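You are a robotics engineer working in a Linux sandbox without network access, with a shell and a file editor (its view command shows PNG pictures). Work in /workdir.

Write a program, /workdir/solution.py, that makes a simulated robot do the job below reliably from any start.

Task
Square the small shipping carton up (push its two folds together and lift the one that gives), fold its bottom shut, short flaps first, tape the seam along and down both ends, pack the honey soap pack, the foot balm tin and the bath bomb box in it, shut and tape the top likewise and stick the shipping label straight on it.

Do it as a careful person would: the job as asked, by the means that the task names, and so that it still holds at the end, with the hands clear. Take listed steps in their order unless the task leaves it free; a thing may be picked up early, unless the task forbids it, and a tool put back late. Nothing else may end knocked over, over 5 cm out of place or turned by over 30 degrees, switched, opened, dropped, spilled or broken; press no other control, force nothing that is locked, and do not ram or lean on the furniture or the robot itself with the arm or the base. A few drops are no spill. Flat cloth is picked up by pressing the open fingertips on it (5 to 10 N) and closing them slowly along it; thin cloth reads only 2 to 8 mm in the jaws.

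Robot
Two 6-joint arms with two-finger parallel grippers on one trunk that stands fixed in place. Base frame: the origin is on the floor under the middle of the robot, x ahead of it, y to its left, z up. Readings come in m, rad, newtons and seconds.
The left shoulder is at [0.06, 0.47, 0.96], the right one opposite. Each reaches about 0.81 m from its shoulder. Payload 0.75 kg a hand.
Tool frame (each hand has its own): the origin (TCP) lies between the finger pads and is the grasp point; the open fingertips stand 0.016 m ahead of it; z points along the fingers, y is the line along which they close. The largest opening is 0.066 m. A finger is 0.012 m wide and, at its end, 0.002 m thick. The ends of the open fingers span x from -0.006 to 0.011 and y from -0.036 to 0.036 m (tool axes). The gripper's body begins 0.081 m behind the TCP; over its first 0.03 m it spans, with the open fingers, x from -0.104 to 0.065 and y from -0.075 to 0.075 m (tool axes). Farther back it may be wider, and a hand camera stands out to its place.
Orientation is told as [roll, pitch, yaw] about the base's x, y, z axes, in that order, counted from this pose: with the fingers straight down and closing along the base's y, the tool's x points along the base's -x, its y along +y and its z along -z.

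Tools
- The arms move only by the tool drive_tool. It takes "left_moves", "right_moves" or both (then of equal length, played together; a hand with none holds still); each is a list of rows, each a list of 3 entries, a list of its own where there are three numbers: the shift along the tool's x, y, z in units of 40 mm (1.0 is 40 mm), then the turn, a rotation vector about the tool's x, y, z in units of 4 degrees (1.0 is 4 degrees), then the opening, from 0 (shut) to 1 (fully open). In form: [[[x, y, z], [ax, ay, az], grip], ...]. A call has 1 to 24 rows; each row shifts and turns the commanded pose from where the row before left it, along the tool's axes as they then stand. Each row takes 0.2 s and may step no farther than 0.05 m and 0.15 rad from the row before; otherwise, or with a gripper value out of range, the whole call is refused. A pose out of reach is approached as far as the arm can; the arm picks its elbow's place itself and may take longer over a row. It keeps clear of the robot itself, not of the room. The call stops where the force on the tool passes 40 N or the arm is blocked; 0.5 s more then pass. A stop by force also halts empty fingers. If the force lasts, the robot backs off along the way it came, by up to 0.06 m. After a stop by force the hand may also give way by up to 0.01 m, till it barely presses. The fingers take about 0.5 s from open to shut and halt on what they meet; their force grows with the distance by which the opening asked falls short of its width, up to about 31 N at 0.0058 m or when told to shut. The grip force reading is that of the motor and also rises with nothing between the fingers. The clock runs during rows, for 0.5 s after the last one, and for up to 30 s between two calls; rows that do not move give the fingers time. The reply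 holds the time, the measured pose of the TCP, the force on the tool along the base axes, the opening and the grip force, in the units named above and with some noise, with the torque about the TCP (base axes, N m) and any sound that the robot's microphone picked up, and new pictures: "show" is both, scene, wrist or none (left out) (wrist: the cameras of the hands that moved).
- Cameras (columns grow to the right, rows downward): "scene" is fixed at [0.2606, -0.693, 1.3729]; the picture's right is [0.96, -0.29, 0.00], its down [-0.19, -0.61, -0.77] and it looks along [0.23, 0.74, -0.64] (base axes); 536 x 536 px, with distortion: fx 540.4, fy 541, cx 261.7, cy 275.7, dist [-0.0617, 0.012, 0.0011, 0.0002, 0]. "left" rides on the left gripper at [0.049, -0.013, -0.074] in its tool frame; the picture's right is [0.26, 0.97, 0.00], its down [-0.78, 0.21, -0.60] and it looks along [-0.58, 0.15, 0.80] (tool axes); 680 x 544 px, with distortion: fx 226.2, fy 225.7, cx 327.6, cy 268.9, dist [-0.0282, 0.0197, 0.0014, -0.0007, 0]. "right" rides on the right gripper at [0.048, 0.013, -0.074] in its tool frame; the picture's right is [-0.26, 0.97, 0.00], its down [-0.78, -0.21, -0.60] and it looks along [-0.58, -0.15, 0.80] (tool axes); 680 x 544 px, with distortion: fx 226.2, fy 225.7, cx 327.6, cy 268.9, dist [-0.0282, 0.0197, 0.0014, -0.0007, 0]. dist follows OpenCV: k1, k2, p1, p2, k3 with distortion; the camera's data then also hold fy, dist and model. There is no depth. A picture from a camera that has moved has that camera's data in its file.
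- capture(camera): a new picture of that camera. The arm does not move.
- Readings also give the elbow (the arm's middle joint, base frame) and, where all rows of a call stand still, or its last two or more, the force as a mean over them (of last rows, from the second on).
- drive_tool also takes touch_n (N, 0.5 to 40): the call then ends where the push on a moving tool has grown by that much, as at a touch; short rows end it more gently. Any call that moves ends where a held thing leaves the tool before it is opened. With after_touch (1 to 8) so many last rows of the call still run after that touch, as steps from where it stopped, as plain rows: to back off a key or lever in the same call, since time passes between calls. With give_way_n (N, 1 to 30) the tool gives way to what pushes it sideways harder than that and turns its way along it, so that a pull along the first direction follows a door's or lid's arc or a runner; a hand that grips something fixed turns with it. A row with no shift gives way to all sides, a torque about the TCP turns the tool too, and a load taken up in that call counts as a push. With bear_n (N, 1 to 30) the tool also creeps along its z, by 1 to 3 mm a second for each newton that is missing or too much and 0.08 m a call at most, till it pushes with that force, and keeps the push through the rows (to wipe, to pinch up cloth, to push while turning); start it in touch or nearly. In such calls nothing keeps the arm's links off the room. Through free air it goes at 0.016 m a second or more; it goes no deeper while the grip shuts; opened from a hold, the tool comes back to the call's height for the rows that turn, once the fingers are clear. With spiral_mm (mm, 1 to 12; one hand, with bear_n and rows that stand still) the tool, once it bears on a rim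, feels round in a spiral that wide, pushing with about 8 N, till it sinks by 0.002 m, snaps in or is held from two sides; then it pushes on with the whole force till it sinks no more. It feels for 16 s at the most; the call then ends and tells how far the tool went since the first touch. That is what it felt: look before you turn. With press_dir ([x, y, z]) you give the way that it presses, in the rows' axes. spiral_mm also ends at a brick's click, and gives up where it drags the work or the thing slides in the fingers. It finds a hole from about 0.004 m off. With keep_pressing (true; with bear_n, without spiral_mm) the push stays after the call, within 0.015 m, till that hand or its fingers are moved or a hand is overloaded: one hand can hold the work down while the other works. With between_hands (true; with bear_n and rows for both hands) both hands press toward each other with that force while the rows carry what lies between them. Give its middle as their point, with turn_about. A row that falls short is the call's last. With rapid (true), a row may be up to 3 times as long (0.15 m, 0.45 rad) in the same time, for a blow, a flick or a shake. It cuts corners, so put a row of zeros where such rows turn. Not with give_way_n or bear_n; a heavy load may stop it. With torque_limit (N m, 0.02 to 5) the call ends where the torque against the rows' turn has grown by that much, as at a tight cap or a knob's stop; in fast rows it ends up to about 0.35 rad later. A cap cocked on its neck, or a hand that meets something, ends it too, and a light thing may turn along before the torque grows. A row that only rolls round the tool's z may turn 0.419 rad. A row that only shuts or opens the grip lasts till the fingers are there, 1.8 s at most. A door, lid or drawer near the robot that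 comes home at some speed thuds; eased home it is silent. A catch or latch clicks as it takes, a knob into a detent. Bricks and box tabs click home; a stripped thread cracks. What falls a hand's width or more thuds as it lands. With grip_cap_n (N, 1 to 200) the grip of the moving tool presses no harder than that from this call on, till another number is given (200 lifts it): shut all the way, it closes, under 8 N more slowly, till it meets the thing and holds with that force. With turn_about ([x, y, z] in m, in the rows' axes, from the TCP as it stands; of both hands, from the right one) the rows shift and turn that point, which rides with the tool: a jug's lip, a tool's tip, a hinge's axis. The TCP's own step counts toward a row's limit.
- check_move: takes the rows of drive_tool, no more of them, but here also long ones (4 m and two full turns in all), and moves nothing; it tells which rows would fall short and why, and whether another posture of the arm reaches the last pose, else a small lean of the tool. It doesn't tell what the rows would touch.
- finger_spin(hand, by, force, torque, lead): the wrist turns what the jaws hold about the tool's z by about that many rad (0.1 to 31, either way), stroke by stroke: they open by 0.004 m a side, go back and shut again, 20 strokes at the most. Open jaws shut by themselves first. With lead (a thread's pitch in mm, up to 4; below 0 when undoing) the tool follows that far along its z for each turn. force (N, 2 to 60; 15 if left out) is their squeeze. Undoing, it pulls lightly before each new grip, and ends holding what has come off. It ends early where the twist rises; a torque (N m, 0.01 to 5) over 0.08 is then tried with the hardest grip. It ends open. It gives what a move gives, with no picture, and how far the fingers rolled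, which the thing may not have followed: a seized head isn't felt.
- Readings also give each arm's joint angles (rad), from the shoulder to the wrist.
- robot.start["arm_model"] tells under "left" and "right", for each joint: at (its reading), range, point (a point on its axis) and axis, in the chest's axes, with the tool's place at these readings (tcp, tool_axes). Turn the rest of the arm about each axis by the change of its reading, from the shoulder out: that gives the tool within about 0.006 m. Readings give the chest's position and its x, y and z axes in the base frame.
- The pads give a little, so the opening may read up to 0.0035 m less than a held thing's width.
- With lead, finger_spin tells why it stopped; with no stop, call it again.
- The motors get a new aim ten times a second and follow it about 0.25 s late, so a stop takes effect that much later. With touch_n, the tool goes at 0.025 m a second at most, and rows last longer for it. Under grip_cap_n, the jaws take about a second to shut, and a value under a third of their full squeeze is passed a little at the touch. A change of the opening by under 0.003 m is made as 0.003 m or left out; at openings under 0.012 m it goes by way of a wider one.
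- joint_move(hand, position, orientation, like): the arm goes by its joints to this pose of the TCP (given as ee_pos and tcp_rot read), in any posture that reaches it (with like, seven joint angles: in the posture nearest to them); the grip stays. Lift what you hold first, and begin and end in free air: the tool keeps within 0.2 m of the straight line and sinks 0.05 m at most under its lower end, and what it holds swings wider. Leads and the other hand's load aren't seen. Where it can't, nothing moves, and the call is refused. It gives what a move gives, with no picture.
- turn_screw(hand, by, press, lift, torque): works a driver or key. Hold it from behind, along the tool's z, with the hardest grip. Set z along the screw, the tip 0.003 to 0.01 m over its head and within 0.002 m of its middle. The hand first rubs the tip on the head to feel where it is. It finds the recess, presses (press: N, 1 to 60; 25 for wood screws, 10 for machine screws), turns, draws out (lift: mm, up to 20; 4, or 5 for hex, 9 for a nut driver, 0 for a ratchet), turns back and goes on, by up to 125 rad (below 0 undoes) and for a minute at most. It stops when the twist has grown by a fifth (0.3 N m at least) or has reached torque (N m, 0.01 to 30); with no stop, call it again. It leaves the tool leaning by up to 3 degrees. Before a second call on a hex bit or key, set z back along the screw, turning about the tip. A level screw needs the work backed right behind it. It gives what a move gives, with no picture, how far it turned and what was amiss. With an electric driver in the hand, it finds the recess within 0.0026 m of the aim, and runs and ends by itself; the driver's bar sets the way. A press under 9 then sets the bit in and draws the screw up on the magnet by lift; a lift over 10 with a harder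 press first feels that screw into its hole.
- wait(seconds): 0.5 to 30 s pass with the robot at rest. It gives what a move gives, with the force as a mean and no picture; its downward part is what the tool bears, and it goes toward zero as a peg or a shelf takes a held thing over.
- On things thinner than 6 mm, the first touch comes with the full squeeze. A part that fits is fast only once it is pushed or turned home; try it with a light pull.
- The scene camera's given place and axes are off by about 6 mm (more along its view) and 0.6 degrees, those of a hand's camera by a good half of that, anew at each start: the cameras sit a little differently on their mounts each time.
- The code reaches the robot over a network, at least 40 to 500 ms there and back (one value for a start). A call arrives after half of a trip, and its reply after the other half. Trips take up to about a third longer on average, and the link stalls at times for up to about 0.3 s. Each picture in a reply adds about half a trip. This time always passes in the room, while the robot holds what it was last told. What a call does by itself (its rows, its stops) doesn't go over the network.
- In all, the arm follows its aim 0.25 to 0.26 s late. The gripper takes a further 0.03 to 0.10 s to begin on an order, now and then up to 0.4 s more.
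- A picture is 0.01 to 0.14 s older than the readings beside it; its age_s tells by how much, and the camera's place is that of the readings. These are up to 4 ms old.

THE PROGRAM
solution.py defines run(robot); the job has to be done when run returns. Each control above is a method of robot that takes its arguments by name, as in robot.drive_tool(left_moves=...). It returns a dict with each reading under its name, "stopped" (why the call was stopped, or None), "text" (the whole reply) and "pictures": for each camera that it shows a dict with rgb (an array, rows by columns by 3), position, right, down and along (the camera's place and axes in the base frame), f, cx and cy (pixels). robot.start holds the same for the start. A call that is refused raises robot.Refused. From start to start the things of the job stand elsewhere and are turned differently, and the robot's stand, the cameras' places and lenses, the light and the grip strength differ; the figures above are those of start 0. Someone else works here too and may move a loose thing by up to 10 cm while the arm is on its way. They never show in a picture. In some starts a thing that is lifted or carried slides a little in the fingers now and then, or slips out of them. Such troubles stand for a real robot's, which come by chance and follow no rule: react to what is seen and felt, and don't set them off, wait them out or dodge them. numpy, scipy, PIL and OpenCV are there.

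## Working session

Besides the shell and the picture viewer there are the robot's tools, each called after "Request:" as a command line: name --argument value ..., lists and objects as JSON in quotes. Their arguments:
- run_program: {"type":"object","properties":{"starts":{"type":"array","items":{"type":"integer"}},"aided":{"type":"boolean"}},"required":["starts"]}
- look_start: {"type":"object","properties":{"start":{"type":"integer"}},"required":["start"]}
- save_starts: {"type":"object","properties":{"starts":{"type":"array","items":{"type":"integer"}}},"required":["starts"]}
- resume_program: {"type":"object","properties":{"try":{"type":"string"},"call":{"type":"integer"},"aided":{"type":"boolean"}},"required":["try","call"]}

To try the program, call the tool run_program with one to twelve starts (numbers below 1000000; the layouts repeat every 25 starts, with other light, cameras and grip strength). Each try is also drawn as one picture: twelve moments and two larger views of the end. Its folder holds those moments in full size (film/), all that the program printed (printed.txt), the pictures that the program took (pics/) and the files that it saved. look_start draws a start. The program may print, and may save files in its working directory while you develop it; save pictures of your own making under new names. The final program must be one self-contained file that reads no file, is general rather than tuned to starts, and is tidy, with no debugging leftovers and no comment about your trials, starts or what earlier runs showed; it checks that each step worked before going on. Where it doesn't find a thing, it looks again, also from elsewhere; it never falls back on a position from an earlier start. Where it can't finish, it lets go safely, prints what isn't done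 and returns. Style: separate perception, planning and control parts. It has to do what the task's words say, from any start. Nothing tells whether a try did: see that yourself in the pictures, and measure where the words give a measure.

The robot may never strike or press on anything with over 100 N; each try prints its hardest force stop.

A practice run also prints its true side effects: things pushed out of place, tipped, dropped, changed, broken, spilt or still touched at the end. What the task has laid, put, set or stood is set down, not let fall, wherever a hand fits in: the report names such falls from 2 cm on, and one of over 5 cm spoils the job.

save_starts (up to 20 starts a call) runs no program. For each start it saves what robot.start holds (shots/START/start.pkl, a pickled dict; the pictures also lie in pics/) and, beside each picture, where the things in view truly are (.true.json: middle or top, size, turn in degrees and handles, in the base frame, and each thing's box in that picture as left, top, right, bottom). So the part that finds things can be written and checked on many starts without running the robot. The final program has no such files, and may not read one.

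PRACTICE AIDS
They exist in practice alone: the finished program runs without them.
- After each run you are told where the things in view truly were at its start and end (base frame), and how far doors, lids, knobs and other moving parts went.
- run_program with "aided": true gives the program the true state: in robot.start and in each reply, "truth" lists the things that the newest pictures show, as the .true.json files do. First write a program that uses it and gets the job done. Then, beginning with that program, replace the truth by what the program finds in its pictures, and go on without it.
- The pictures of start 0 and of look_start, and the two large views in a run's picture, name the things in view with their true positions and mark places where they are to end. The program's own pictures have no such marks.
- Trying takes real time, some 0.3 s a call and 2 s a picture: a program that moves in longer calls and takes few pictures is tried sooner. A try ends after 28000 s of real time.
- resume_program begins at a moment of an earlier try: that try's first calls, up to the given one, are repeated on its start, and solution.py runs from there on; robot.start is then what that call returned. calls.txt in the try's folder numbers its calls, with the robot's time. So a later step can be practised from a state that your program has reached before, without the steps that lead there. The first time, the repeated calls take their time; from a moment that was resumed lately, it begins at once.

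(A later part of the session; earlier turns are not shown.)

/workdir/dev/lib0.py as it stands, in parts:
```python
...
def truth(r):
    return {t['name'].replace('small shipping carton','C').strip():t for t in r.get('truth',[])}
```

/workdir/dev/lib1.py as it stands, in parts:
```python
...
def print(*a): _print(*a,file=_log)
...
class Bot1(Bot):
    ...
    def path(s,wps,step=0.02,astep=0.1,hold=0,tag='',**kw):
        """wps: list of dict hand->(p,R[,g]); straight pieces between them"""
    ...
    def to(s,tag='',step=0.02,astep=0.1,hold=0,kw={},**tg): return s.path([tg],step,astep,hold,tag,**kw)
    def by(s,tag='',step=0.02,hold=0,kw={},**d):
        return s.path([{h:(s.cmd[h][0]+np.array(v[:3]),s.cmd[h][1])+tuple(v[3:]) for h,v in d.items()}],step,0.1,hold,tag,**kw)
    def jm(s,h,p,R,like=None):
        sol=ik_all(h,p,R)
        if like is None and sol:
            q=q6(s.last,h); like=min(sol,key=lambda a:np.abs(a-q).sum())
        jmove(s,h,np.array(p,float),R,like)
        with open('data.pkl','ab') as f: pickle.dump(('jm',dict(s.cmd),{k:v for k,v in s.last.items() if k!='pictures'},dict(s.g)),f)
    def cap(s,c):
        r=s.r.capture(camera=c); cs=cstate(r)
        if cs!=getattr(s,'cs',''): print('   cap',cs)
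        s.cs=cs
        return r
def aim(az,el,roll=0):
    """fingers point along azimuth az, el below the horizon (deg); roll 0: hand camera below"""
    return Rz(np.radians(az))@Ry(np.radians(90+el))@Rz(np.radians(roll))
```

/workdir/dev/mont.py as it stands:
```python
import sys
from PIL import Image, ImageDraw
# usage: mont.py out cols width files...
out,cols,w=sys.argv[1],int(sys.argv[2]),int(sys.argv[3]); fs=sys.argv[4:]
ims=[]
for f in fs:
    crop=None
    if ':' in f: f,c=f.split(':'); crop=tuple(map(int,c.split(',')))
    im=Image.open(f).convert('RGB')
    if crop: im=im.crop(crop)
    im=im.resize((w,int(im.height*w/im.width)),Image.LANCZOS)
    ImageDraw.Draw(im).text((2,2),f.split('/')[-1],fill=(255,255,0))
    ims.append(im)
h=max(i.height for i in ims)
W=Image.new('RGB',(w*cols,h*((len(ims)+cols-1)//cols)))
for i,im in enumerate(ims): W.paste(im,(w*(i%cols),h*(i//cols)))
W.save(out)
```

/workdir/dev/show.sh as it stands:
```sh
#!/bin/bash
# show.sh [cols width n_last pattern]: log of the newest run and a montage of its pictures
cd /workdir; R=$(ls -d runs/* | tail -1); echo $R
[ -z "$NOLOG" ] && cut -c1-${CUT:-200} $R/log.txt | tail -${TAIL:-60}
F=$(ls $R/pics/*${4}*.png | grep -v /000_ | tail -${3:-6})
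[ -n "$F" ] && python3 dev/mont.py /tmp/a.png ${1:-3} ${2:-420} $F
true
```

View /tmp/a.png

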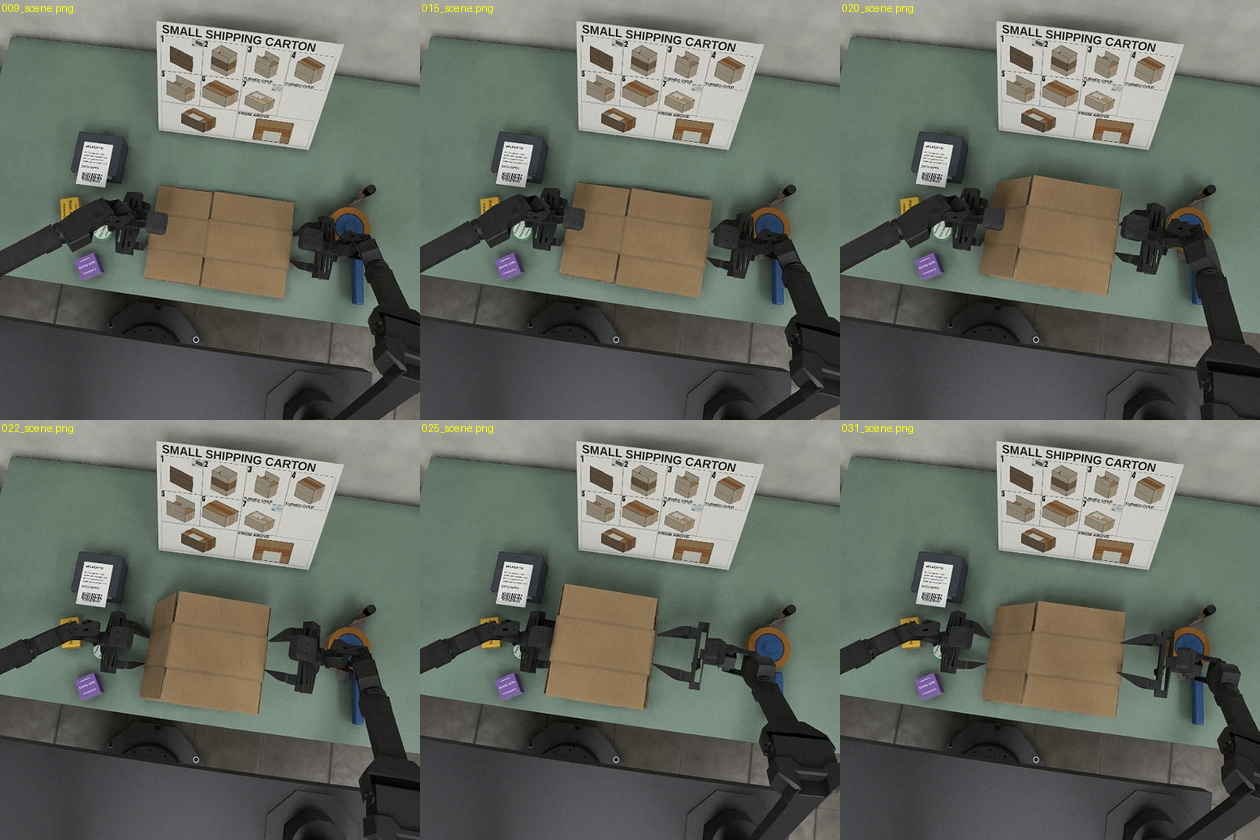

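```bash
cd /workdir; cat > solution.py <<'E'
import os,sys,time
sys.path.insert(0,'/workdir/dev')
from lib1 import *
def run(robot):
    b=Bot1(robot)
    X=0.445; A=-0.035; C=-0.405; Z=0.74
    RL=aim(-90,45)
    def right(K,el):
        R=aim(90,el,90); d=R[:,1]*(-np.sign(R[1,1]))
        return np.array(K)-0.016*R[:,2]-0.033*d,R
    b.jm('left',np.array([X,A+0.02,Z+0.07])-0.016*RL[:,2],RL)
    b.jm('right',*right([X,C-0.02,Z+0.07],70))
    b.by('down',left=[0,0,-0.035],right=[0,0,-0.045],hold=1)
    b.by('tL',left=[0,0,-0.05],step=0.005,kw=dict(touch_n=4))
    b.by('tR',right=[0,0,-0.05],step=0.005,kw=dict(touch_n=4))
    z0=b.cmd['right'][0][2]-right([X,C,Z],70)[0][2]+Z
    print('z0',z0)
    b.by('in',left=[0,-0.035,0.003],right=[0,0.02,0.002],step=0.01)
    b.cap('scene')
    B=C+0.15
    def K(th):
        dy=np.interp(th,[0,15,45,90],[0.025,0.025,0.012,0.004]); dz=np.interp(th,[0,10,60,100,170],[0,0,0.022,0.022,0.0])
        t=np.radians(th)
        return [X,B-0.15*np.cos(t)+dy,z0+0.002+0.15*np.sin(t)-dz]
    b.to('push',right=right(K(0),70),step=0.005,hold=1)
    for a,c in ((0,20),(20,50),(50,80)):
        b.path([{'right':right(K(t),70)} for t in np.arange(a+2.5,c+1,2.5)],tag='arc%d'%c,hold=1)
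        b.cap('scene')
    b.by('Lback',left=[0,0.02,0.03],step=0.01)
    b.by('Lback',left=[0,0.12,0.12],step=0.03)
    b.cap('scene')
    for a,c in ((80,110),(110,130)):
        b.path([{'right':right(K(t),np.interp(t,[90,170],[70,88]))} for t in np.arange(a+2.5,c+1,2.5)],tag='arc%d'%c,hold=1)
        b.cap('scene')
E
```

```text
(no output)
```

Request:
run_program --starts '[2]' --aided true

```text
start 2: the program ran to its end; ended at 36 s after 21 calls; force stops 0; side effects: none; picture: runs/015_start2/film.png
truly, at the start (base frame, m): small shipping carton middle [0.445, -0.145, 0.742], turned -90.0 degrees; honey soap pack middle [0.461, 0.181, 0.754], turned 15.0 degrees; small shipping carton inside top [0.4, -0.145, 0.818], turned -90.0 degrees; foot balm tin middle [0.426, 0.086, 0.756], turned -16.0 degrees; bath bomb box middle [0.329, 0.103, 0.761], turned 121.0 degrees; shipping label middle [0.585, 0.125, 0.815], turned -90.0 degrees; small shipping carton left bottom flap middle [0.36, -0.11, 0.748], turned to 0.0 degrees (shut 90.0, open 0.0); small shipping carton front bottom flap middle [0.356, -0.145, 0.742], turned to 0.0 degrees (shut 90.0, open 0.0); small shipping carton back bottom flap middle [0.356, -0.295, 0.751], turned to 0.0 degrees (shut 90.0, open 0.0); small shipping carton left wall middle [0.445, -0.11, 0.748], turned to 2.0 degrees (shut 90.0, open 0.0); small shipping carton back wall middle [0.445, -0.295, 0.751], turned to 178.0 degrees (shut 90.0, open 0.0); label feeder middle [0.611, 0.125, 0.777], turned -90.0 degrees; small shipping carton left top flap middle [0.53, -0.11, 0.748], turned to 0.0 degrees (shut 90.0, open 0.0); small shipping carton front top flap middle [0.534, -0.145, 0.742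], turned to 0.0 degrees (shut 90.0, open 0.0); small shipping carton back top flap middle [0.534, -0.295, 0.751], turned to 0.0 degrees (shut 90.0, open 0.0)
truly, at the end (base frame, m): small shipping carton middle [0.459, -0.108, 0.742], turned -89.0 degrees; honey soap pack middle [0.461, 0.181, 0.754], turned 15.0 degrees; small shipping carton inside top [0.415, -0.109, 0.819], turned -89.0 degrees; foot balm tin middle [0.428, 0.084, 0.756], turned -16.0 degrees; bath bomb box middle [0.329, 0.103, 0.761], turned 121.0 degrees; shipping label middle [0.585, 0.125, 0.815], turned -90.0 degrees; small shipping carton left wall middle [0.459, -0.073, 0.748], turned to 2.0 degrees (shut 90.0, open 0.0); small shipping carton front bottom flap middle [0.371, -0.11, 0.742], turned to -0.0 degrees (shut 90.0, open 0.0); small shipping carton left bottom flap middle [0.374, -0.074, 0.748], turned to 0.1 degrees (shut 90.0, open 0.0); small shipping carton front top flap middle [0.548, -0.107, 0.742], turned to 0.1 degrees (shut 90.0, open 0.0); small shipping carton left top flap middle [0.544, -0.072, 0.748], turned to 0.1 degrees (shut 90.0, open 0.0); small shipping carton back wall middle [0.462, -0.258, 0.751], turned to 178.0 degrees (shut 90.0, open 0.0); small shipping carton back bottom flap middle [0.373, -0.26, 0.751], turned to 0.4 degrees (shut 90.0, open 0.0); small shipping carton back top flap middle [0.55, -0.257, 0.751], turned to 0.3 degrees (shut 90.0, open 0.0); label feeder middle [0.611, 0.125, 0.777], turned -90.0 degrees; leaflet middle [0.824, -0.22, 0.873], turned -90.0 degrees
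truly, parts that move: small shipping carton left bottom flap turns from 90 (shut) to 0 (open) degrees: 0 at the start, 0 to 0.1 on the way, 0.1 at the end; small shipping carton front bottom flap turns from 90 (shut) to 0 (open) degrees: 0 at the start, 0 to 0 on the way, -0 at the end; small shipping carton back bottom flap turns from 90 (shut) to 0 (open) degrees: 0 at the start, 0 to 0.4 on the way, 0.4 at the end; small shipping carton left wall turns from 90 (shut) to 0 (open) degrees: 2 at the start, 2 to 2 on the way, 2 at the end; small shipping carton back wall turns from 90 (shut) to 0 (open) degrees: 178 at the start, 178 to 178 on the way, 178 at the end; small shipping carton left top flap turns from 90 (shut) to 0 (open) degrees: 0 at the start, 0 to 0.1 on the way, 0.1 at the end; small shipping carton front top flap turns from 90 (shut) to 0 (open) degrees: 0 at the start, 0 to 0.1 on the way, 0.1 at the end; small shipping carton back top flap turns from 90 (shut) to 0 (open) degrees: 0 at the start, 0 to 0.3 on the way, 0.3 at the end
```

```bash
cd /workdir; dev/show.sh 4 320 8
```

```text
runs/015_start2
J left t=2.7 None err mm [-3.4  0.5 -5.7] deg [ 0.6  0.5 -0.2] [0.716, 0.808, 0.0, 1.347, 0.995, 0.689, -1.56]
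J right t=4.6 None err mm [-1.3  0.7 -2.3] deg [-0.3  0.7  0.3] [0.01, 0.358, 0.0, 1.932, 0.44, 0.911, -0.278]
[down] t=6 L[ 0.44  -0.002  0.779] e[-5.  2. -8.] F[-1.  0.  1.] w66 R[ 0.443 -0.399  0.789] e[-2.  0. -2.] F[0. 1. 2.] w66
      C[0.445, -0.145, 0.742] y-90.0 t0 Bb=0 Bt=0 bw=178 Fb=0 Ft=0 Lb=0 Lt=0 lw=2
STOP stopped in row 6 (left hand): the force on the tool changed by as much as was asked; the c
[tL] t=8 L[ 0.439 -0.001  0.758] e[0. 0. 0.] F[ 3. -3.  2.] w66
STOP stopped in row 8 (right hand): the force on the tool changed by as much as was asked; the 
[tR] t=10 R[ 0.444 -0.399  0.766] e[0. 0. 0.] F[ 0. -0.  3.] w66
z0 0.7394782533376785
[in] t=12 L[ 0.442 -0.034  0.764] e[2. 2. 3.] F[-2.  2.  2.] w66 R[ 0.442 -0.381  0.766] e[-2. -1. -2.] F[ 1. -0. -0.] w66
      C[0.445, -0.146, 0.742] y-90.0 t0 Bb=0 Bt=0 bw=178 Fb=0 Ft=0 Lb=0 Lt=0 lw=2
[push] t=14 R[ 0.445 -0.361  0.766] e[-0. -6. -2.] F[ 0. -1. -1.] w66
      C[0.449, -0.127, 0.742] y-90.0 t0 Bb=0 Bt=0 bw=178 Fb=0 Ft=0 Lb=0 Lt=0 lw=2
[arc20] t=17 R[ 0.44  -0.357  0.806] e[-5. -9. -9.] F[ 0. -3. -3.] w66
      C[0.447, -0.126, 0.754] y-91.0 t6 Bb=0 Bt=0 bw=178 Fb=0 Ft=0 Lb=0 Lt=0 lw=2
   cap C[0.448, -0.126, 0.754] y-91.0 t6 Bb=0 Bt=0 bw=178 Fb=0 Ft=0 Lb=0 Lt=0 lw=2
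[arc50] t=21 R[ 0.448 -0.347  0.856] e[  3. -32. -10.] F[  0. -14.   0.] w66
      C[0.45, -0.124, 0.769] y-90.0 t14 Bb=0 Bt=0 bw=178 Fb=0 Ft=0 Lb=0 Lt=0 lw=2
   cap C[0.451, -0.124, 0.769] y-90.0 t14 Bb=0 Bt=0 bw=178 Fb=0 Ft=0 Lb=0 Lt=0 lw=2
STOP stopped in row 11 (right hand): the arm was blocked (hand on something outside); the comma
[arc80] t=24 R[ 0.466 -0.331  0.884] e[0. 0. 0.] F[ 0.  0. -0.] w66
      C[0.463, -0.113, 0.777] y-90.0 t19 Bb=0 Bt=0 bw=178 Fb=0 Ft=0 Lb=0 Lt=0 lw=2
     * stops so far 1
[Lback] t=26 L[ 0.453 -0.006  0.791] e[13. 10. -0.] F[ 3. -2. -1.] w66
      C[0.459, -0.108, 0.742] y-89.0 t0 Bb=0 Bt=0 bw=178 Fb=-0 Ft=0 Lb=0 Lt=0 lw=2
     * stops so far 1
[Lback] t=28 L[0.452 0.114 0.916] e[13. 11.  5.] F[ 3. -2. -1.] w66
     * stops so far 1
[arc110] t=32 R[ 0.444 -0.177  0.886] e[-2. -5. -2.] F[-2. -1. -0.] w66
     * stops so far 1
[arc130] t=35 R[ 0.444 -0.129  0.864] e[-2. -4. -2.] F[-2. -2. -1.] w66
     * stops so far 1
```

View /tmp/a.png

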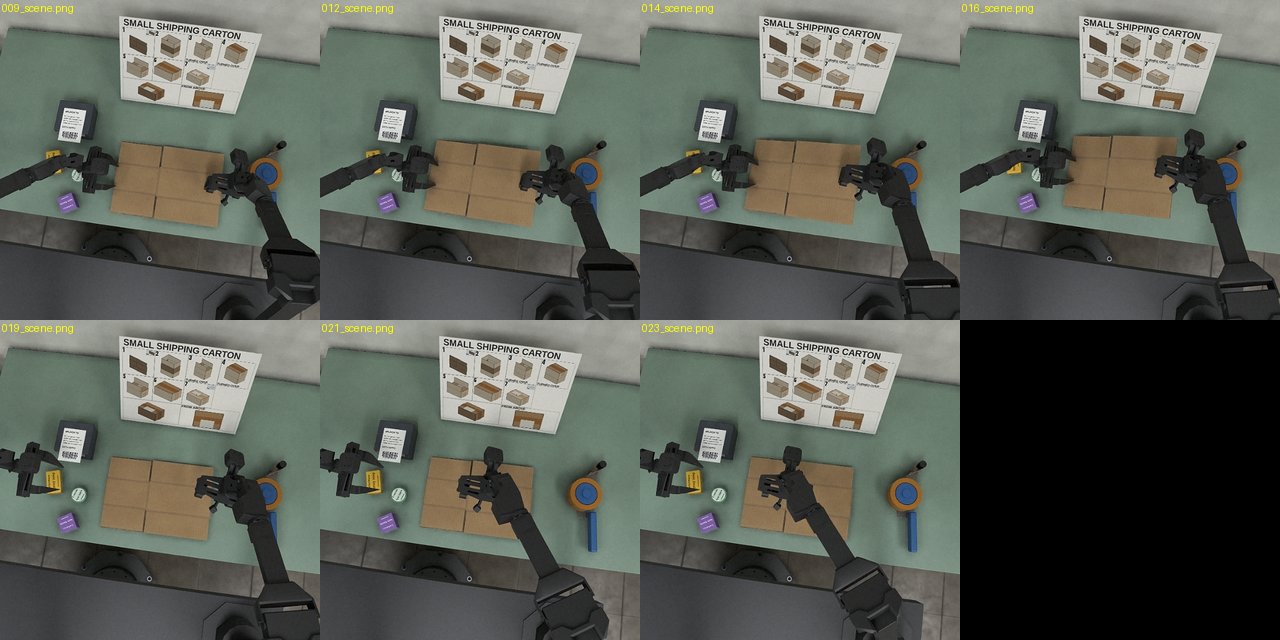

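```bash
cd /workdir; cat > solution.py <<'E'
import os,sys,time
sys.path.insert(0,'/workdir/dev')
from lib1 import *
def run(robot):
    b=Bot1(robot)
    X=0.445; A=-0.035; C=-0.405; Z=0.74
    RL=aim(-90,65)
    def right(K,el):
        R=aim(90,el,90); d=R[:,1]*(-np.sign(R[1,1]))
        return np.array(K)-0.016*R[:,2]-0.033*d,R
    b.jm('left',np.array([X+0.005,A+0.008,Z+0.07])-0.016*RL[:,2],RL)
    b.jm('right',*right([X,C-0.02,Z+0.07],70))
    b.by('down',left=[0,0,-0.035],right=[0,0,-0.045],hold=1)
    b.by('tL',left=[0,0,-0.05],step=0.005,kw=dict(touch_n=4))
    b.by('tR',right=[0,0,-0.05],step=0.005,kw=dict(touch_n=4))
    z0=b.cmd['right'][0][2]-right([X,C,Z],70)[0][2]+Z
    print('z0',z0)
    b.by('in',left=[0,0,0],right=[0,0.035,0.002],step=0.01)
    b.cap('scene')
    B=C+0.15+0.012
    def K(th):
        dy=np.interp(th,[0,15,45,90],[0.028,0.028,0.012,0.004]); dz=np.interp(th,[0,10,60,100,170],[0,0,0.022,0.022,0.0])
        t=np.radians(th)
        return [X,B-0.15*np.cos(t)+dy,z0+0.002+0.15*np.sin(t)-dz]
    b.to('push',right=right(K(0),70),step=0.005,hold=1)
    for a,c in ((0,20),(20,50),(50,80)):
        if a==50:
            p,R=b.cmd['left']; tip=p+0.016*R[:,2]; R=aim(-90,45)
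            b.to('tilt',left=(tip-0.016*R[:,2]+[0,0,0.006],R))
        b.path([{'right':right(K(t),70)} for t in np.arange(a+2.5,c+1,2.5)],tag='arc%d'%c,hold=1)
        b.cap('scene')
    b.by('Lback',left=[0,0.02,0.03],step=0.01)
    b.by('Lback',left=[0,0.12,0.12],step=0.03)
    b.cap('scene')
    for a,c in ((80,110),(110,130)):
        b.path([{'right':right(K(t),np.interp(t,[90,170],[70,88]))} for t in np.arange(a+2.5,c+1,2.5)],tag='arc%d'%c,hold=1)
        b.cap('scene')
E
```

```text
(no output)
```

Request:
run_program --starts '[2]' --aided true

```text
start 2: the program ran to its end; ended at 37 s after 22 calls; force stops 0; side effects: gift carton right is still touched; picture: runs/016_start2/film.png
truly, at the start (base frame, m): small shipping carton middle [0.445, -0.145, 0.742], turned -90.0 degrees; honey soap pack middle [0.461, 0.181, 0.754], turned 15.0 degrees; small shipping carton inside top [0.4, -0.145, 0.818], turned -90.0 degrees; foot balm tin middle [0.426, 0.086, 0.756], turned -16.0 degrees; bath bomb box middle [0.329, 0.103, 0.761], turned 121.0 degrees; shipping label middle [0.585, 0.125, 0.815], turned -90.0 degrees; small shipping carton left bottom flap middle [0.36, -0.11, 0.748], turned to 0.0 degrees (shut 90.0, open 0.0); small shipping carton front bottom flap middle [0.356, -0.145, 0.742], turned to 0.0 degrees (shut 90.0, open 0.0); small shipping carton back bottom flap middle [0.356, -0.295, 0.751], turned to 0.0 degrees (shut 90.0, open 0.0); small shipping carton left wall middle [0.445, -0.11, 0.748], turned to 2.0 degrees (shut 90.0, open 0.0); small shipping carton back wall middle [0.445, -0.295, 0.751], turned to 178.0 degrees (shut 90.0, open 0.0); label feeder middle [0.611, 0.125, 0.777], turned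 -90.0 degrees; small shipping carton left top flap middle [0.53, -0.11, 0.748], turned to 0.0 degrees (shut 90.0, open 0.0); small shipping carton front top flap middle [0.534, -0.145, 0.742], turned to 0.0 degrees (shut 90.0, open 0.0); small shipping carton back top flap middle [0.534, -0.295, 0.751], turned to 0.0 degrees (shut 90.0, open 0.0)
truly, at the end (base frame, m): small shipping carton middle [0.416, 0.084, 0.779], turned -81.0 degrees; honey soap pack middle [0.459, 0.222, 0.754], turned 8.0 degrees; small shipping carton inside top [0.368, 0.103, 0.851], turned -81.0 degrees; foot balm tin middle [0.392, 0.213, 0.756], turned 2.0 degrees; bath bomb box middle [0.317, 0.198, 0.761], turned 99.0 degrees; shipping label middle [0.585, 0.125, 0.815], turned -90.0 degrees; small shipping carton back wall middle [0.439, -0.052, 0.839], turned to 178.0 degrees (shut 90.0, open 0.0); small shipping carton right bottom flap middle [0.361, -0.101, 0.845], turned to -0.1 degrees (shut 90.0, open 0.0); small shipping carton back bottom flap middle [0.351, -0.066, 0.839], turned to 0.0 degrees (shut 90.0, open 0.0); small shipping carton back top flap middle [0.526, -0.037, 0.839], turned to 0.1 degrees (shut 90.0, open 0.0); small shipping carton left wall middle [0.41, 0.119, 0.773], turned to 2.0 degrees (shut 90.0, open 0.0); small shipping carton left top flap middle [0.494, 0.133, 0.774], turned to -1.0 degrees (shut 90.0, open 0.0); small shipping carton front top flap middle [0.504, 0.099, 0.78], turned to 1.2 degrees (shut 90.0, open 0.0); small shipping carton left bottom flap middle [0.326, 0.105, 0.773], turned to 0.1 degrees (shut 90.0, open 0.0); small shipping carton front bottom flap middle [0.328, 0.07, 0.779], turned to 0.1 degrees (shut 90.0, open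 0.0); label feeder middle [0.611, 0.125, 0.777], turned -90.0 degrees
truly, parts that move: small shipping carton left bottom flap turns from 90 (shut) to 0 (open) degrees: 0 at the start, 0 to 0.1 on the way, 0.1 at the end; small shipping carton front bottom flap turns from 90 (shut) to 0 (open) degrees: 0 at the start, 0 to 0.1 on the way, 0.1 at the end; small shipping carton back bottom flap turns from 90 (shut) to 0 (open) degrees: 0 at the start, 0 to 0 on the way, 0 at the end; small shipping carton left wall turns from 90 (shut) to 0 (open) degrees: 2 at the start, 2 to 2 on the way, 2 at the end; small shipping carton back wall turns from 90 (shut) to 0 (open) degrees: 178 at the start, 177.9 to 178 on the way, 178 at the end; small shipping carton left top flap turns from 90 (shut) to 0 (open) degrees: 0 at the start, -1.3 to 0 on the way, -1 at the end; small shipping carton front top flap turns from 90 (shut) to 0 (open) degrees: 0 at the start, 0 to 1.3 on the way, 1.2 at the end; small shipping carton back top flap turns from 90 (shut) to 0 (open) degrees: 0 at the start, 0 to 0.1 on the way, 0.1 at the end
```

```bash
cd /workdir; dev/show.sh 4 320 8
```

```text
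runs/016_start2
J left t=2.2 None err mm [ -6.9   4.8 -12.9] deg [ 1.7  1.4 -0. ] [0.81, 0.937, 0.0, 0.955, 0.353, 0.993, -0.913]
J right t=4.1 None err mm [-1.3  0.2 -2.8] deg [-0.3  0.7  0.3] [0.009, 0.36, 0.0, 1.932, 0.44, 0.909, -0.279]
[down] t=6 L[ 0.446 -0.019  0.782] e[-4.  1. -7.] F[-0. -0.  1.] w66 R[ 0.443 -0.399  0.789] e[-2.  0. -2.] F[0. 1. 2.] w66
      C[0.445, -0.145, 0.742] y-90.0 t0 Bb=0 Bt=0 bw=178 Fb=0 Ft=0 Lb=0 Lt=0 lw=2
STOP stopped in row 7 (left hand): the force on the tool changed by as much as was asked; the c
[tL] t=8 L[ 0.445 -0.017  0.757] e[0. 0. 0.] F[-1.  0.  2.] w66
STOP stopped in row 7 (right hand): the force on the tool changed by as much as was asked; the 
[tR] t=10 R[ 0.444 -0.4    0.766] e[0. 0. 0.] F[0. 1. 2.] w66
z0 0.7395782533376785
[in] t=12 L[ 0.445 -0.016  0.758] e[0. 1. 0.] F[ 2. -0.  1.] w66 R[ 0.442 -0.369  0.766] e[-3. -4. -2.] F[-0. -2.  0.] w66
      C[0.446, -0.135, 0.742] y-90.0 t0 Bb=0 Bt=0 bw=178 Fb=0 Ft=0 Lb=0 Lt=0 lw=2
[push] t=14 R[ 0.446 -0.358  0.766] e[  1. -19.  -2.] F[-0. -8. -0.] w66
      C[0.449, -0.125, 0.743] y-90.0 t0 Bb=0 Bt=0 bw=178 Fb=0 Ft=0 Lb=0 Lt=0 lw=2
[arc20] t=17 R[ 0.445 -0.355  0.806] e[ -0. -22.  -9.] F[-0. -9. -1.] w66
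      C[0.448, -0.124, 0.755] y-91.0 t6 Bb=0 Bt=0 bw=178 Fb=0 Ft=0 Lb=0 Lt=0 lw=2
[arc50] t=20 R[ 0.451 -0.342  0.856] e[  6. -39.  -9.] F[ -1. -15.   2.] w66
      C[0.452, -0.118, 0.77] y-90.0 t14 Bb=0 Bt=0 bw=178 Fb=0 Ft=0 Lb=0 Lt=0 lw=2
[tilt] t=22 L[0.46  0.005 0.757] e[16. 17. -3.] F[ 0. 11.  7.] w66
      C[0.454, -0.114, 0.772] y-91.0 t14 Bb=0 Bt=0 bw=178 Fb=0 Ft=0 Lb=0 Lt=0 lw=2
[arc80] t=26 R[ 0.457 -0.274  0.893] e[ 12. -36.  -0.] F[ -2. -15.   7.] w66
      C[0.452, -0.105, 0.8] y-86.0 t30 Bb=0 Bt=0 bw=178 Fb=-0 Ft=1 Lb=0 Lt=-1 lw=2
   cap C[0.452, -0.105, 0.8] y-86.0 t30 Bb=0 Bt=0 bw=178 Fb=-0 Ft=1 Lb=0 Lt=-1 lw=2 Rb=-0
[Lback] t=28 L[0.45  0.023 0.766] e[  5.  15. -24.] F[ 3.  4. -7.] w66
      C[0.443, -0.086, 0.805] y-85.0 t29 Bb=0 Bt=0 bw=178 Fb=-0 Ft=1 Lb=0 Lt=-1 lw=2 Rb=-0
[Lback] t=30 L[0.445 0.126 0.907] e[ 0. -2. -3.] F[ 3. -2. -1.] w66
      C[0.432, -0.043, 0.787] y-84.0 t24 Bb=0 Bt=0 bw=178 Fb=0 Ft=1 Lb=0 Lt=-1 lw=2 Rb=-0
   cap C[0.432, -0.043, 0.787] y-84.0 t24 Bb=0 Bt=0 bw=178 Ft=1 Lb=0 Lt=-1 lw=2 Rb=-0 Rt=-0
[arc110] t=33 R[ 0.444 -0.165  0.885] e[-2. -5. -3.] F[-2. -3. -1.] w66
      C[0.421, 0.033, 0.785] y-82.0 t23 Bb=0 Bt=0 bw=178 Fb=0 Ft=1 Lb=0 Lt=-1 lw=2 Rb=-0 Rt=-0
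   cap C[0.421, 0.033, 0.785] y-82.0 t23 Bb=0 Bt=0 bw=178 Fb=0 Ft=1 Lb=0 Lt=-1 lw=2 Rb=-0
[arc130] t=36 R[ 0.445 -0.12   0.862] e[-0. -7. -3.] F[-2. -3. -1.] w66
      C[0.416, 0.084, 0.779] y-81.0 t20 Bb=0 Bt=0 bw=178 Fb=0 Ft=1 Lb=0 Lt=-1 lw=2 Rb=-0
```

View /tmp/a.png

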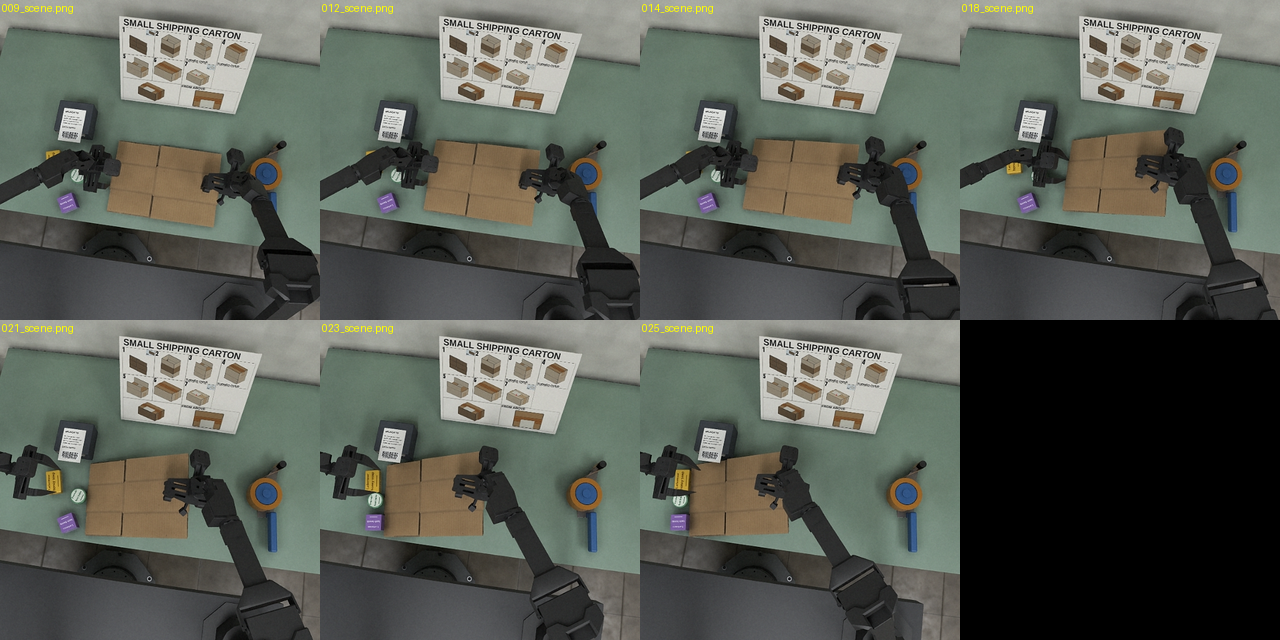

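```bash
cd /workdir
cat > solution.py <<'E'
import os,sys,time
sys.path.insert(0,'/workdir/dev')
from lib1 import *
def run(robot):
    b=Bot1(robot)
    X=0.445; A=-0.035; C=-0.405; Z=0.74
    RL=aim(-90,70); RR=aim(90,50)
    def right(K,el):
        R=aim(90,el,90); d=R[:,1]*(-np.sign(R[1,1]))
        return np.array(K)-0.016*R[:,2]-0.033*d,R
    b.jm('left',np.array([X+0.005,A+0.004,Z+0.07])-0.016*RL[:,2],RL)
    b.jm('right',np.array([X,C-0.015,Z+0.07])-0.016*RR[:,2],RR)
    b.by('down',left=[0,0,-0.035],right=[0,0,-0.04],hold=1)
    b.by('tL',left=[0,0,-0.05],step=0.005,kw=dict(touch_n=4))
    b.by('tR',right=[0,0,-0.05],step=0.005,kw=dict(touch_n=4))
    b.by('in',right=[0,0.052,0.001],step=0.01,hold=1)
    p0=b.cmd['right'][0]
    def arc(t): return (p0+[0,0.15*(1-np.cos(np.radians(t)))-np.interp(t,[15,45],[0,0.015]),0.145*np.sin(np.radians(t))],RR)
    for a,c in ((0,10),(10,20),(20,60)):
        b.path([{'right':arc(t)} for t in np.arange(a+2.5,c+1,2.5)],tag='arc%d'%c,hold=1)
    b.cap('scene')
    b.path([{'right':arc(t)} for t in np.arange(55,20,-5)],tag='back')
    b.by('off',right=[0,-0.06,0.0],hold=1)
    b.cap('scene')
    T=truth(b.last); Cp=np.array(T['C back wall']['pivot']); print(Cp)
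    b.by('up',right=[0,0,0.05])
    b.to('turn',right=right(Cp+[0,-0.015,0.04],70))
    b.to('down',right=right(Cp+[0,-0.015,-0.016],70))
    B=T['C']['centre'][1]-0.11; th0=T['C left wall']['now']
    def K(th):
        dy=np.interp(th,[0,45,90],[0.012,0.012,0.004]); dz=np.interp(th,[0,60,100,170],[0.016,0.022,0.022,0.0])
        t=np.radians(th)
        return [X,B-0.15*np.cos(t)+dy,Z+0.006+0.15*np.sin(t)-dz]
    for a,c in ((th0,50),(50,80)):
        if a==50:
            p,R=b.cmd['left']; tip=p+0.016*R[:,2]; R=aim(-90,47)
            b.to('tilt',left=(tip-0.016*R[:,2]+[0,0,0.006],R))
        b.path([{'right':right(K(t),70)} for t in np.arange(a+2.5,c+1,2.5)],tag='arc%d'%c,hold=1)
        b.cap('scene')
    b.by('Lback',left=[0,0.03,0.02],step=0.01)
    b.by('Lback',left=[0,0.12,0.12],step=0.03)
    b.cap('scene')
    for a,c in ((80,110),(110,130)):
        b.path([{'right':right(K(t),np.interp(t,[90,170],[70,88]))} for t in np.arange(a+2.5,c+1,2.5)],tag='arc%d'%c,hold=1)
        b.cap('scene')
E
```

```text
(no output)
```

Request:
run_program --starts '[2]' --aided true

```text
start 2: the program ran to its end; ended at 53 s after 28 calls; force stops 0; side effects: none; picture: runs/017_start2/film.png
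truly, at the start (base frame, m): small shipping carton middle [0.445, -0.145, 0.742], turned -90.0 degrees; honey soap pack middle [0.461, 0.181, 0.754], turned 15.0 degrees; small shipping carton inside top [0.4, -0.145, 0.818], turned -90.0 degrees; foot balm tin middle [0.426, 0.086, 0.756], turned -16.0 degrees; bath bomb box middle [0.329, 0.103, 0.761], turned 121.0 degrees; shipping label middle [0.585, 0.125, 0.815], turned -90.0 degrees; small shipping carton left bottom flap middle [0.36, -0.11, 0.748], turned to 0.0 degrees (shut 90.0, open 0.0); small shipping carton front bottom flap middle [0.356, -0.145, 0.742], turned to 0.0 degrees (shut 90.0, open 0.0); small shipping carton back bottom flap middle [0.356, -0.295, 0.751], turned to 0.0 degrees (shut 90.0, open 0.0); small shipping carton left wall middle [0.445, -0.11, 0.748], turned to 2.0 degrees (shut 90.0, open 0.0); small shipping carton back wall middle [0.445, -0.295, 0.751], turned to 178.0 degrees (shut 90.0, open 0.0); label feeder middle [0.611, 0.125, 0.777], turned -90.0 degrees; small shipping carton left top flap middle [0.53, -0.11, 0.748], turned to 0.0 degrees (shut 90.0, open 0.0); small shipping carton front top flap middle [0.534, -0.145, 0.742], turned to 0.0 degrees (shut 90.0, open 0.0); small shipping carton back top flap middle [0.534, -0.295, 0.751], turned to 0.0 degrees (shut 90.0, open 0.0)
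truly, at the end (base frame, m): small shipping carton middle [0.443, -0.059, 0.742], turned -87.0 degrees; honey soap pack middle [0.461, 0.181, 0.754], turned 15.0 degrees; small shipping carton inside top [0.399, -0.061, 0.818], turned -87.0 degrees; foot balm tin middle [0.426, 0.086, 0.756], turned -16.0 degrees; bath bomb box middle [0.329, 0.103, 0.761], turned 121.0 degrees; shipping label middle [0.585, 0.125, 0.815], turned -90.0 degrees; small shipping carton back wall middle [0.45, -0.195, 0.81], turned to 154.6 degrees (shut 90.0, open 0.0); small shipping carton back top flap middle [0.539, -0.19, 0.81], turned to 0.1 degrees (shut 90.0, open 0.0); small shipping carton back bottom flap middle [0.361, -0.199, 0.81], turned to 0.0 degrees (shut 90.0, open 0.0); small shipping carton left wall middle [0.441, -0.016, 0.778], turned to 25.4 degrees (shut 90.0, open 0.0); small shipping carton left top flap middle [0.526, -0.012, 0.778], turned to 0.0 degrees (shut 90.0, open 0.0); small shipping carton front top flap middle [0.532, -0.055, 0.743], turned to 1.2 degrees (shut 90.0, open 0.0); small shipping carton left bottom flap middle [0.357, -0.02, 0.778], turned to 0.0 degrees (shut 90.0, open 0.0); small shipping carton front bottom flap middle [0.355, -0.064, 0.742], turned to 0.7 degrees (shut 90.0, open 0.0); label feeder middle [0.611, 0.125, 0.777], turned -90.0 degrees; leaflet middle [0.824, -0.22, 0.873], turned -90.0 degrees
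truly, parts that move: small shipping carton left bottom flap turns from 90 (shut) to 0 (open) degrees: 0 at the start, 0 to 0 on the way, 0 at the end; small shipping carton front bottom flap turns from 90 (shut) to 0 (open) degrees: 0 at the start, 0 to 0.7 on the way, 0.7 at the end; small shipping carton back bottom flap turns from 90 (shut) to 0 (open) degrees: 0 at the start, 0 to 0 on the way, 0 at the end; small shipping carton left wall turns from 90 (shut) to 0 (open) degrees: 2 at the start, 2 to 77 on the way, 25.4 at the end; small shipping carton back wall turns from 90 (shut) to 0 (open) degrees: 178 at the start, 103 to 178 on the way, 154.6 at the end; small shipping carton left top flap turns from 90 (shut) to 0 (open) degrees: 0 at the start, 0 to 0 on the way, 0 at the end; small shipping carton front top flap turns from 90 (shut) to 0 (open) degrees: 0 at the start, 0 to 1.2 on the way, 1.2 at the end; small shipping carton back top flap turns from 90 (shut) to 0 (open) degrees: 0 at the start, 0 to 0.1 on the way, 0.1 at the end
```

```bash
cd /workdir; dev/show.sh 4 320 8
```

```text
runs/017_start2
J left t=2.2 None err mm [ -6.2   3.7 -13.6] deg [ 1.8  1.3 -0.1] [0.836, 1.016, 0.0, 0.778, 0.251, 1.136, -0.813]
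J right t=5.4 None err mm [-2.1  0.7 -2.9] deg [-0.2  0.4  0.3] [-0.223, 0.492, 0.0, 1.918, 0.782, 1.08, -2.302]
[down] t=7 L[ 0.446 -0.025  0.783] e[-4.  1. -7.] F[0. 0. 0.] w66 R[ 0.441 -0.429  0.779] e[-4.  1. -4.] F[-1.  1.  2.] w66
      C[0.445, -0.145, 0.742] y-90.0 t0 Bb=0 Bt=0 bw=178 Fb=0 Ft=0 Lb=0 Lt=0 lw=2
STOP stopped in row 7 (left hand): the force on the tool changed by as much as was asked; the c
[tL] t=9 L[ 0.446 -0.024  0.757] e[0. 0. 0.] F[-1.  0.  3.] w66
STOP stopped in row 8 (right hand): the force on the tool changed by as much as was asked; the 
[tR] t=11 R[ 0.44  -0.428  0.754] e[0. 0. 0.] F[-1. -0.  4.] w66
[in] t=14 R[ 0.448 -0.405  0.754] e[  7. -29.  -1.] F[ -1. -12.   5.] w66
      C[0.452, -0.133, 0.742] y-92.0 t0 Bb=0 Bt=0 bw=178 Fb=0 Ft=0 Lb=0 Lt=0 lw=2
[arc10] t=15 R[ 0.448 -0.403  0.774] e[  7. -29.  -6.] F[  1. -12.  -2.] w66
      C[0.453, -0.132, 0.742] y-92.0 t0 Bb=0 Bt=0 bw=171 Fb=0 Ft=0 Lb=0 Lt=0 lw=9
[arc20] t=17 R[ 0.448 -0.397  0.798] e[  8. -27.  -6.] F[  2. -11.   1.] w66
      C[0.453, -0.133, 0.742] y-92.0 t0 Bb=0 Bt=0 bw=161 Fb=0 Ft=0 Lb=0 Lt=0 lw=19
[arc60] t=21 R[ 0.445 -0.332  0.879] e[  5. -16.  -2.] F[-0. -7.  6.] w66
      C[0.452, -0.134, 0.742] y-92.0 t0 Bb=0 Bt=0 bw=120 Fb=0 Ft=0 Lb=0 Lt=0 lw=60
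   cap C[0.452, -0.134, 0.742] y-92.0 t0 Bt=0 bw=120 Fb=0 Ft=0 Lb=0 Lt=0 lw=60 Rb=-0 Rt=-0 rw=60
[back] t=24 R[ 0.448 -0.387  0.82 ] e[  8. -20.   4.] F[ -0. -11.   7.] w66
      C[0.453, -0.133, 0.742] y-92.0 t0 Bt=0 bw=152 Fb=0 Ft=0 Lb=0 Lt=0 lw=28 Rb=-0 Rt=-0 rw=28
[off] t=26 R[ 0.44  -0.427  0.818] e[-1.  0.  1.] F[-2.  1.  1.] w66
      C[0.448, -0.141, 0.742] y-90.0 t0 bw=160 Fb=0 Ft=0 Lb=0 Lt=0 lw=20 Rb=-0 Rt=-0 rw=20
   cap C[0.448, -0.141, 0.742] y-90.0 t0 Bb=0 Bt=0 bw=160 Fb=0 Ft=0 Lb=0 Lt=0 lw=20
[ 0.45  -0.392  0.795]
[up] t=27 R[ 0.437 -0.426  0.859] e[-3.  1. -7.] F[-0.  1. -2.] w66
[turn] t=31 R[ 0.448 -0.384  0.861] e[-2. -3. -0.] F[-2. -0. -0.] w66
      C[0.448, -0.142, 0.742] y-90.0 t0 Bb=0 Bt=0 bw=160 Fb=0 Ft=0 Lb=0 Lt=0 lw=20
[down] t=33 R[ 0.453 -0.385  0.809] e[ 3. -3.  4.] F[-0. -1.  1.] w66
[arc50] t=36 R[ 0.445 -0.322  0.857] e[  0. -12.  -9.] F[-1. -4.  0.] w66
      C[0.449, -0.14, 0.742] y-91.0 t0 Bb=0 Bt=0 bw=133 Fb=0 Ft=0 Lb=0 Lt=0 lw=47
   cap C[0.449, -0.14, 0.742] y-91.0 t0 Bb=0 Bt=0 bw=133 Fb=0 Ft=0 Lb=0 Lt=0 lw=47 Rb=-0 Rt=-0
[tilt] t=38 L[ 0.451 -0.015  0.757] e[ 5.  3. -3.] F[2. 1. 2.] w66
      C[0.448, -0.138, 0.744] y-91.0 t1 Bb=0 Bt=0 bw=133 Fb=0 Ft=1 Lb=0 Lt=0 lw=47 Rb=-0 Rt=-0
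[arc80] t=42 R[ 0.45  -0.258  0.896] e[  5. -12.  -2.] F[-3. -4.  1.] w66
      C[0.449, -0.139, 0.745] y-90.0 t1 Bb=0 Bt=0 bw=103 Fb=0 Ft=1 Lb=0 Lt=0 lw=77 Rb=-0 Rt=-0
[Lback] t=44 L[0.446 0.014 0.768] e[ -1.   3. -11.] F[ 3. -1. -4.] w66
      C[0.447, -0.109, 0.755] y-89.0 t1 Bb=0 Bt=0 bw=114 Fb=0 Ft=1 Lb=0 Lt=0 lw=66 Rb=-0 Rt=-0
[Lback] t=46 L[0.446 0.131 0.897] e[-0. -1. -3.] F[ 3. -1. -1.] w66
      C[0.443, -0.059, 0.742] y-87.0 t0 Bb=0 Bt=0 bw=155 Ft=1 Lb=0 Lt=0 lw=25 Rb=-0 Rt=-0
   cap C[0.443, -0.059, 0.742] y-87.0 t0 Bb=0 Bt=0 bw=155 Fb=1 Ft=1 Lb=0 Lt=0 lw=25
[arc110] t=49 R[ 0.448 -0.173  0.888] e[ 3. -5. -4.] F[-2. -1.  0.] w66
[arc130] t=52 R[ 0.449 -0.127  0.866] e[ 4. -6. -4.] F[-2. -2.  1.] w66
```

View /tmp/a.png

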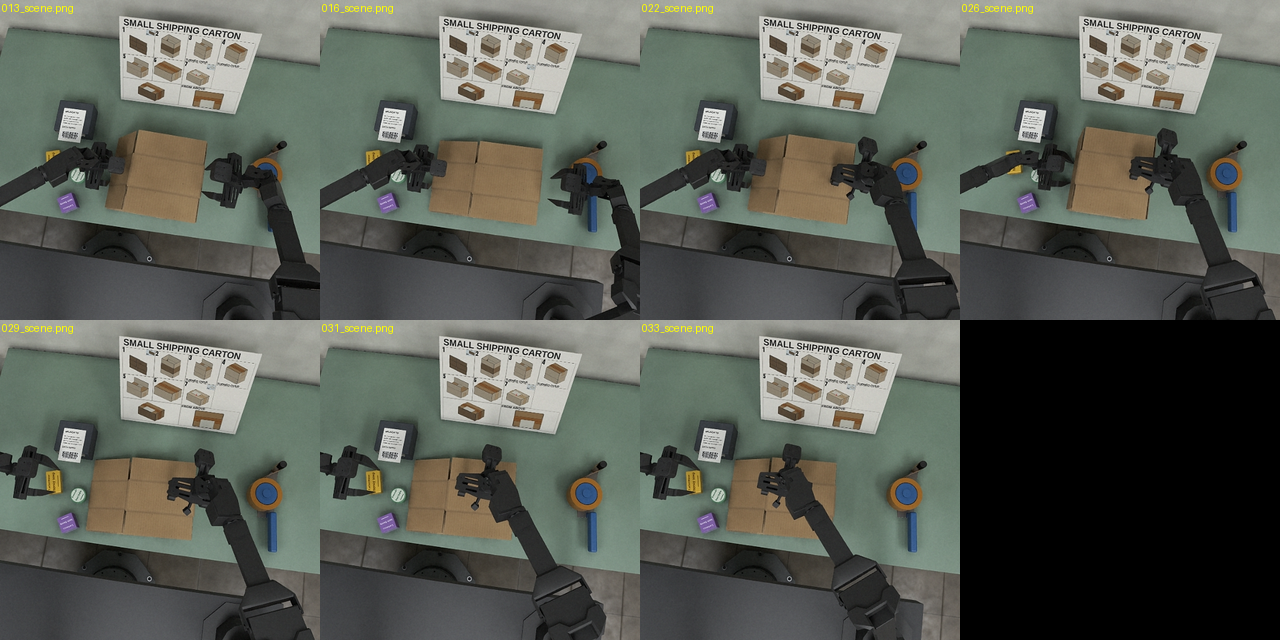

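```bash
cd /workdir; cat runs/017_start2/calls.txt | cut -c1-90 | sed -n 15,28p; cat > solution.py <<'E'
import os,sys,time
sys.path.insert(0,'/workdir/dev')
from lib1 import *
def run(robot):
    b=Bot1(robot)
    X=0.445; A=-0.035; C=-0.405; Z=0.74
    def right(K,el):
        R=aim(90,el,90); d=R[:,1]*(-np.sign(R[1,1]))
        return np.array(K)-0.016*R[:,2]-0.033*d,R
    def tip(p,R): return p+0.016*R[:,2]+0.033*R[:,1]*(-np.sign(R[1,1]))
    b.by('on',right=[0,0.025,0],step=0.005,hold=1)
    b.by('press',right=[0,0,-0.04],step=0.004,kw=dict(touch_n=10))
    b.by('more',right=[0,0.008,-0.002],hold=2)
    b.cap('scene')
    K0=tip(*b.cmd['right'])
    b.by('Lback',left=[0,0.03,0.02],step=0.01)
    b.by('Lback',left=[0,0.12,0.12],step=0.03)
    b.cap('scene')
    def K(th):
        t=np.radians(th)
        return K0+[0,-0.15*np.cos(t),0.15*(np.sin(t)-1)+np.interp(th,[100,170],[0,0.02])]
    for a,c in ((90,110),(110,130)):
        b.path([{'right':right(K(t),np.interp(t,[90,170],[70,88]))} for t in np.arange(a+2.5,c+1,2.5)],tag='arc%d'%c,hold=1)
        b.cap('scene')
    K1=K(130)
    for th in (145,160,170):
        b.to('down%d'%th,right=right([K1[0],K1[1],K(th)[2]],np.interp(th,[90,170],[70,88])),step=0.005,hold=1)
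        b.cap('scene')
    b.by('up',right=[0,0,0.10],step=0.005,hold=1)
    b.cap('scene')
    b.by('up',right=[0,-0.03,0.08],step=0.005,hold=1)
    b.cap('scene')
E
```

```text
15 31.3 s drive_tool
16 32.7 s drive_tool
17 36.3 s drive_tool
18 36.5 s capture
19 38.4 s drive_tool
20 41.7 s drive_tool
21 42.0 s capture
22 43.7 s drive_tool
23 45.6 s drive_tool
24 45.8 s capture
25 49.3 s drive_tool
26 49.6 s capture
27 52.3 s drive_tool
28 52.5 s capture
```

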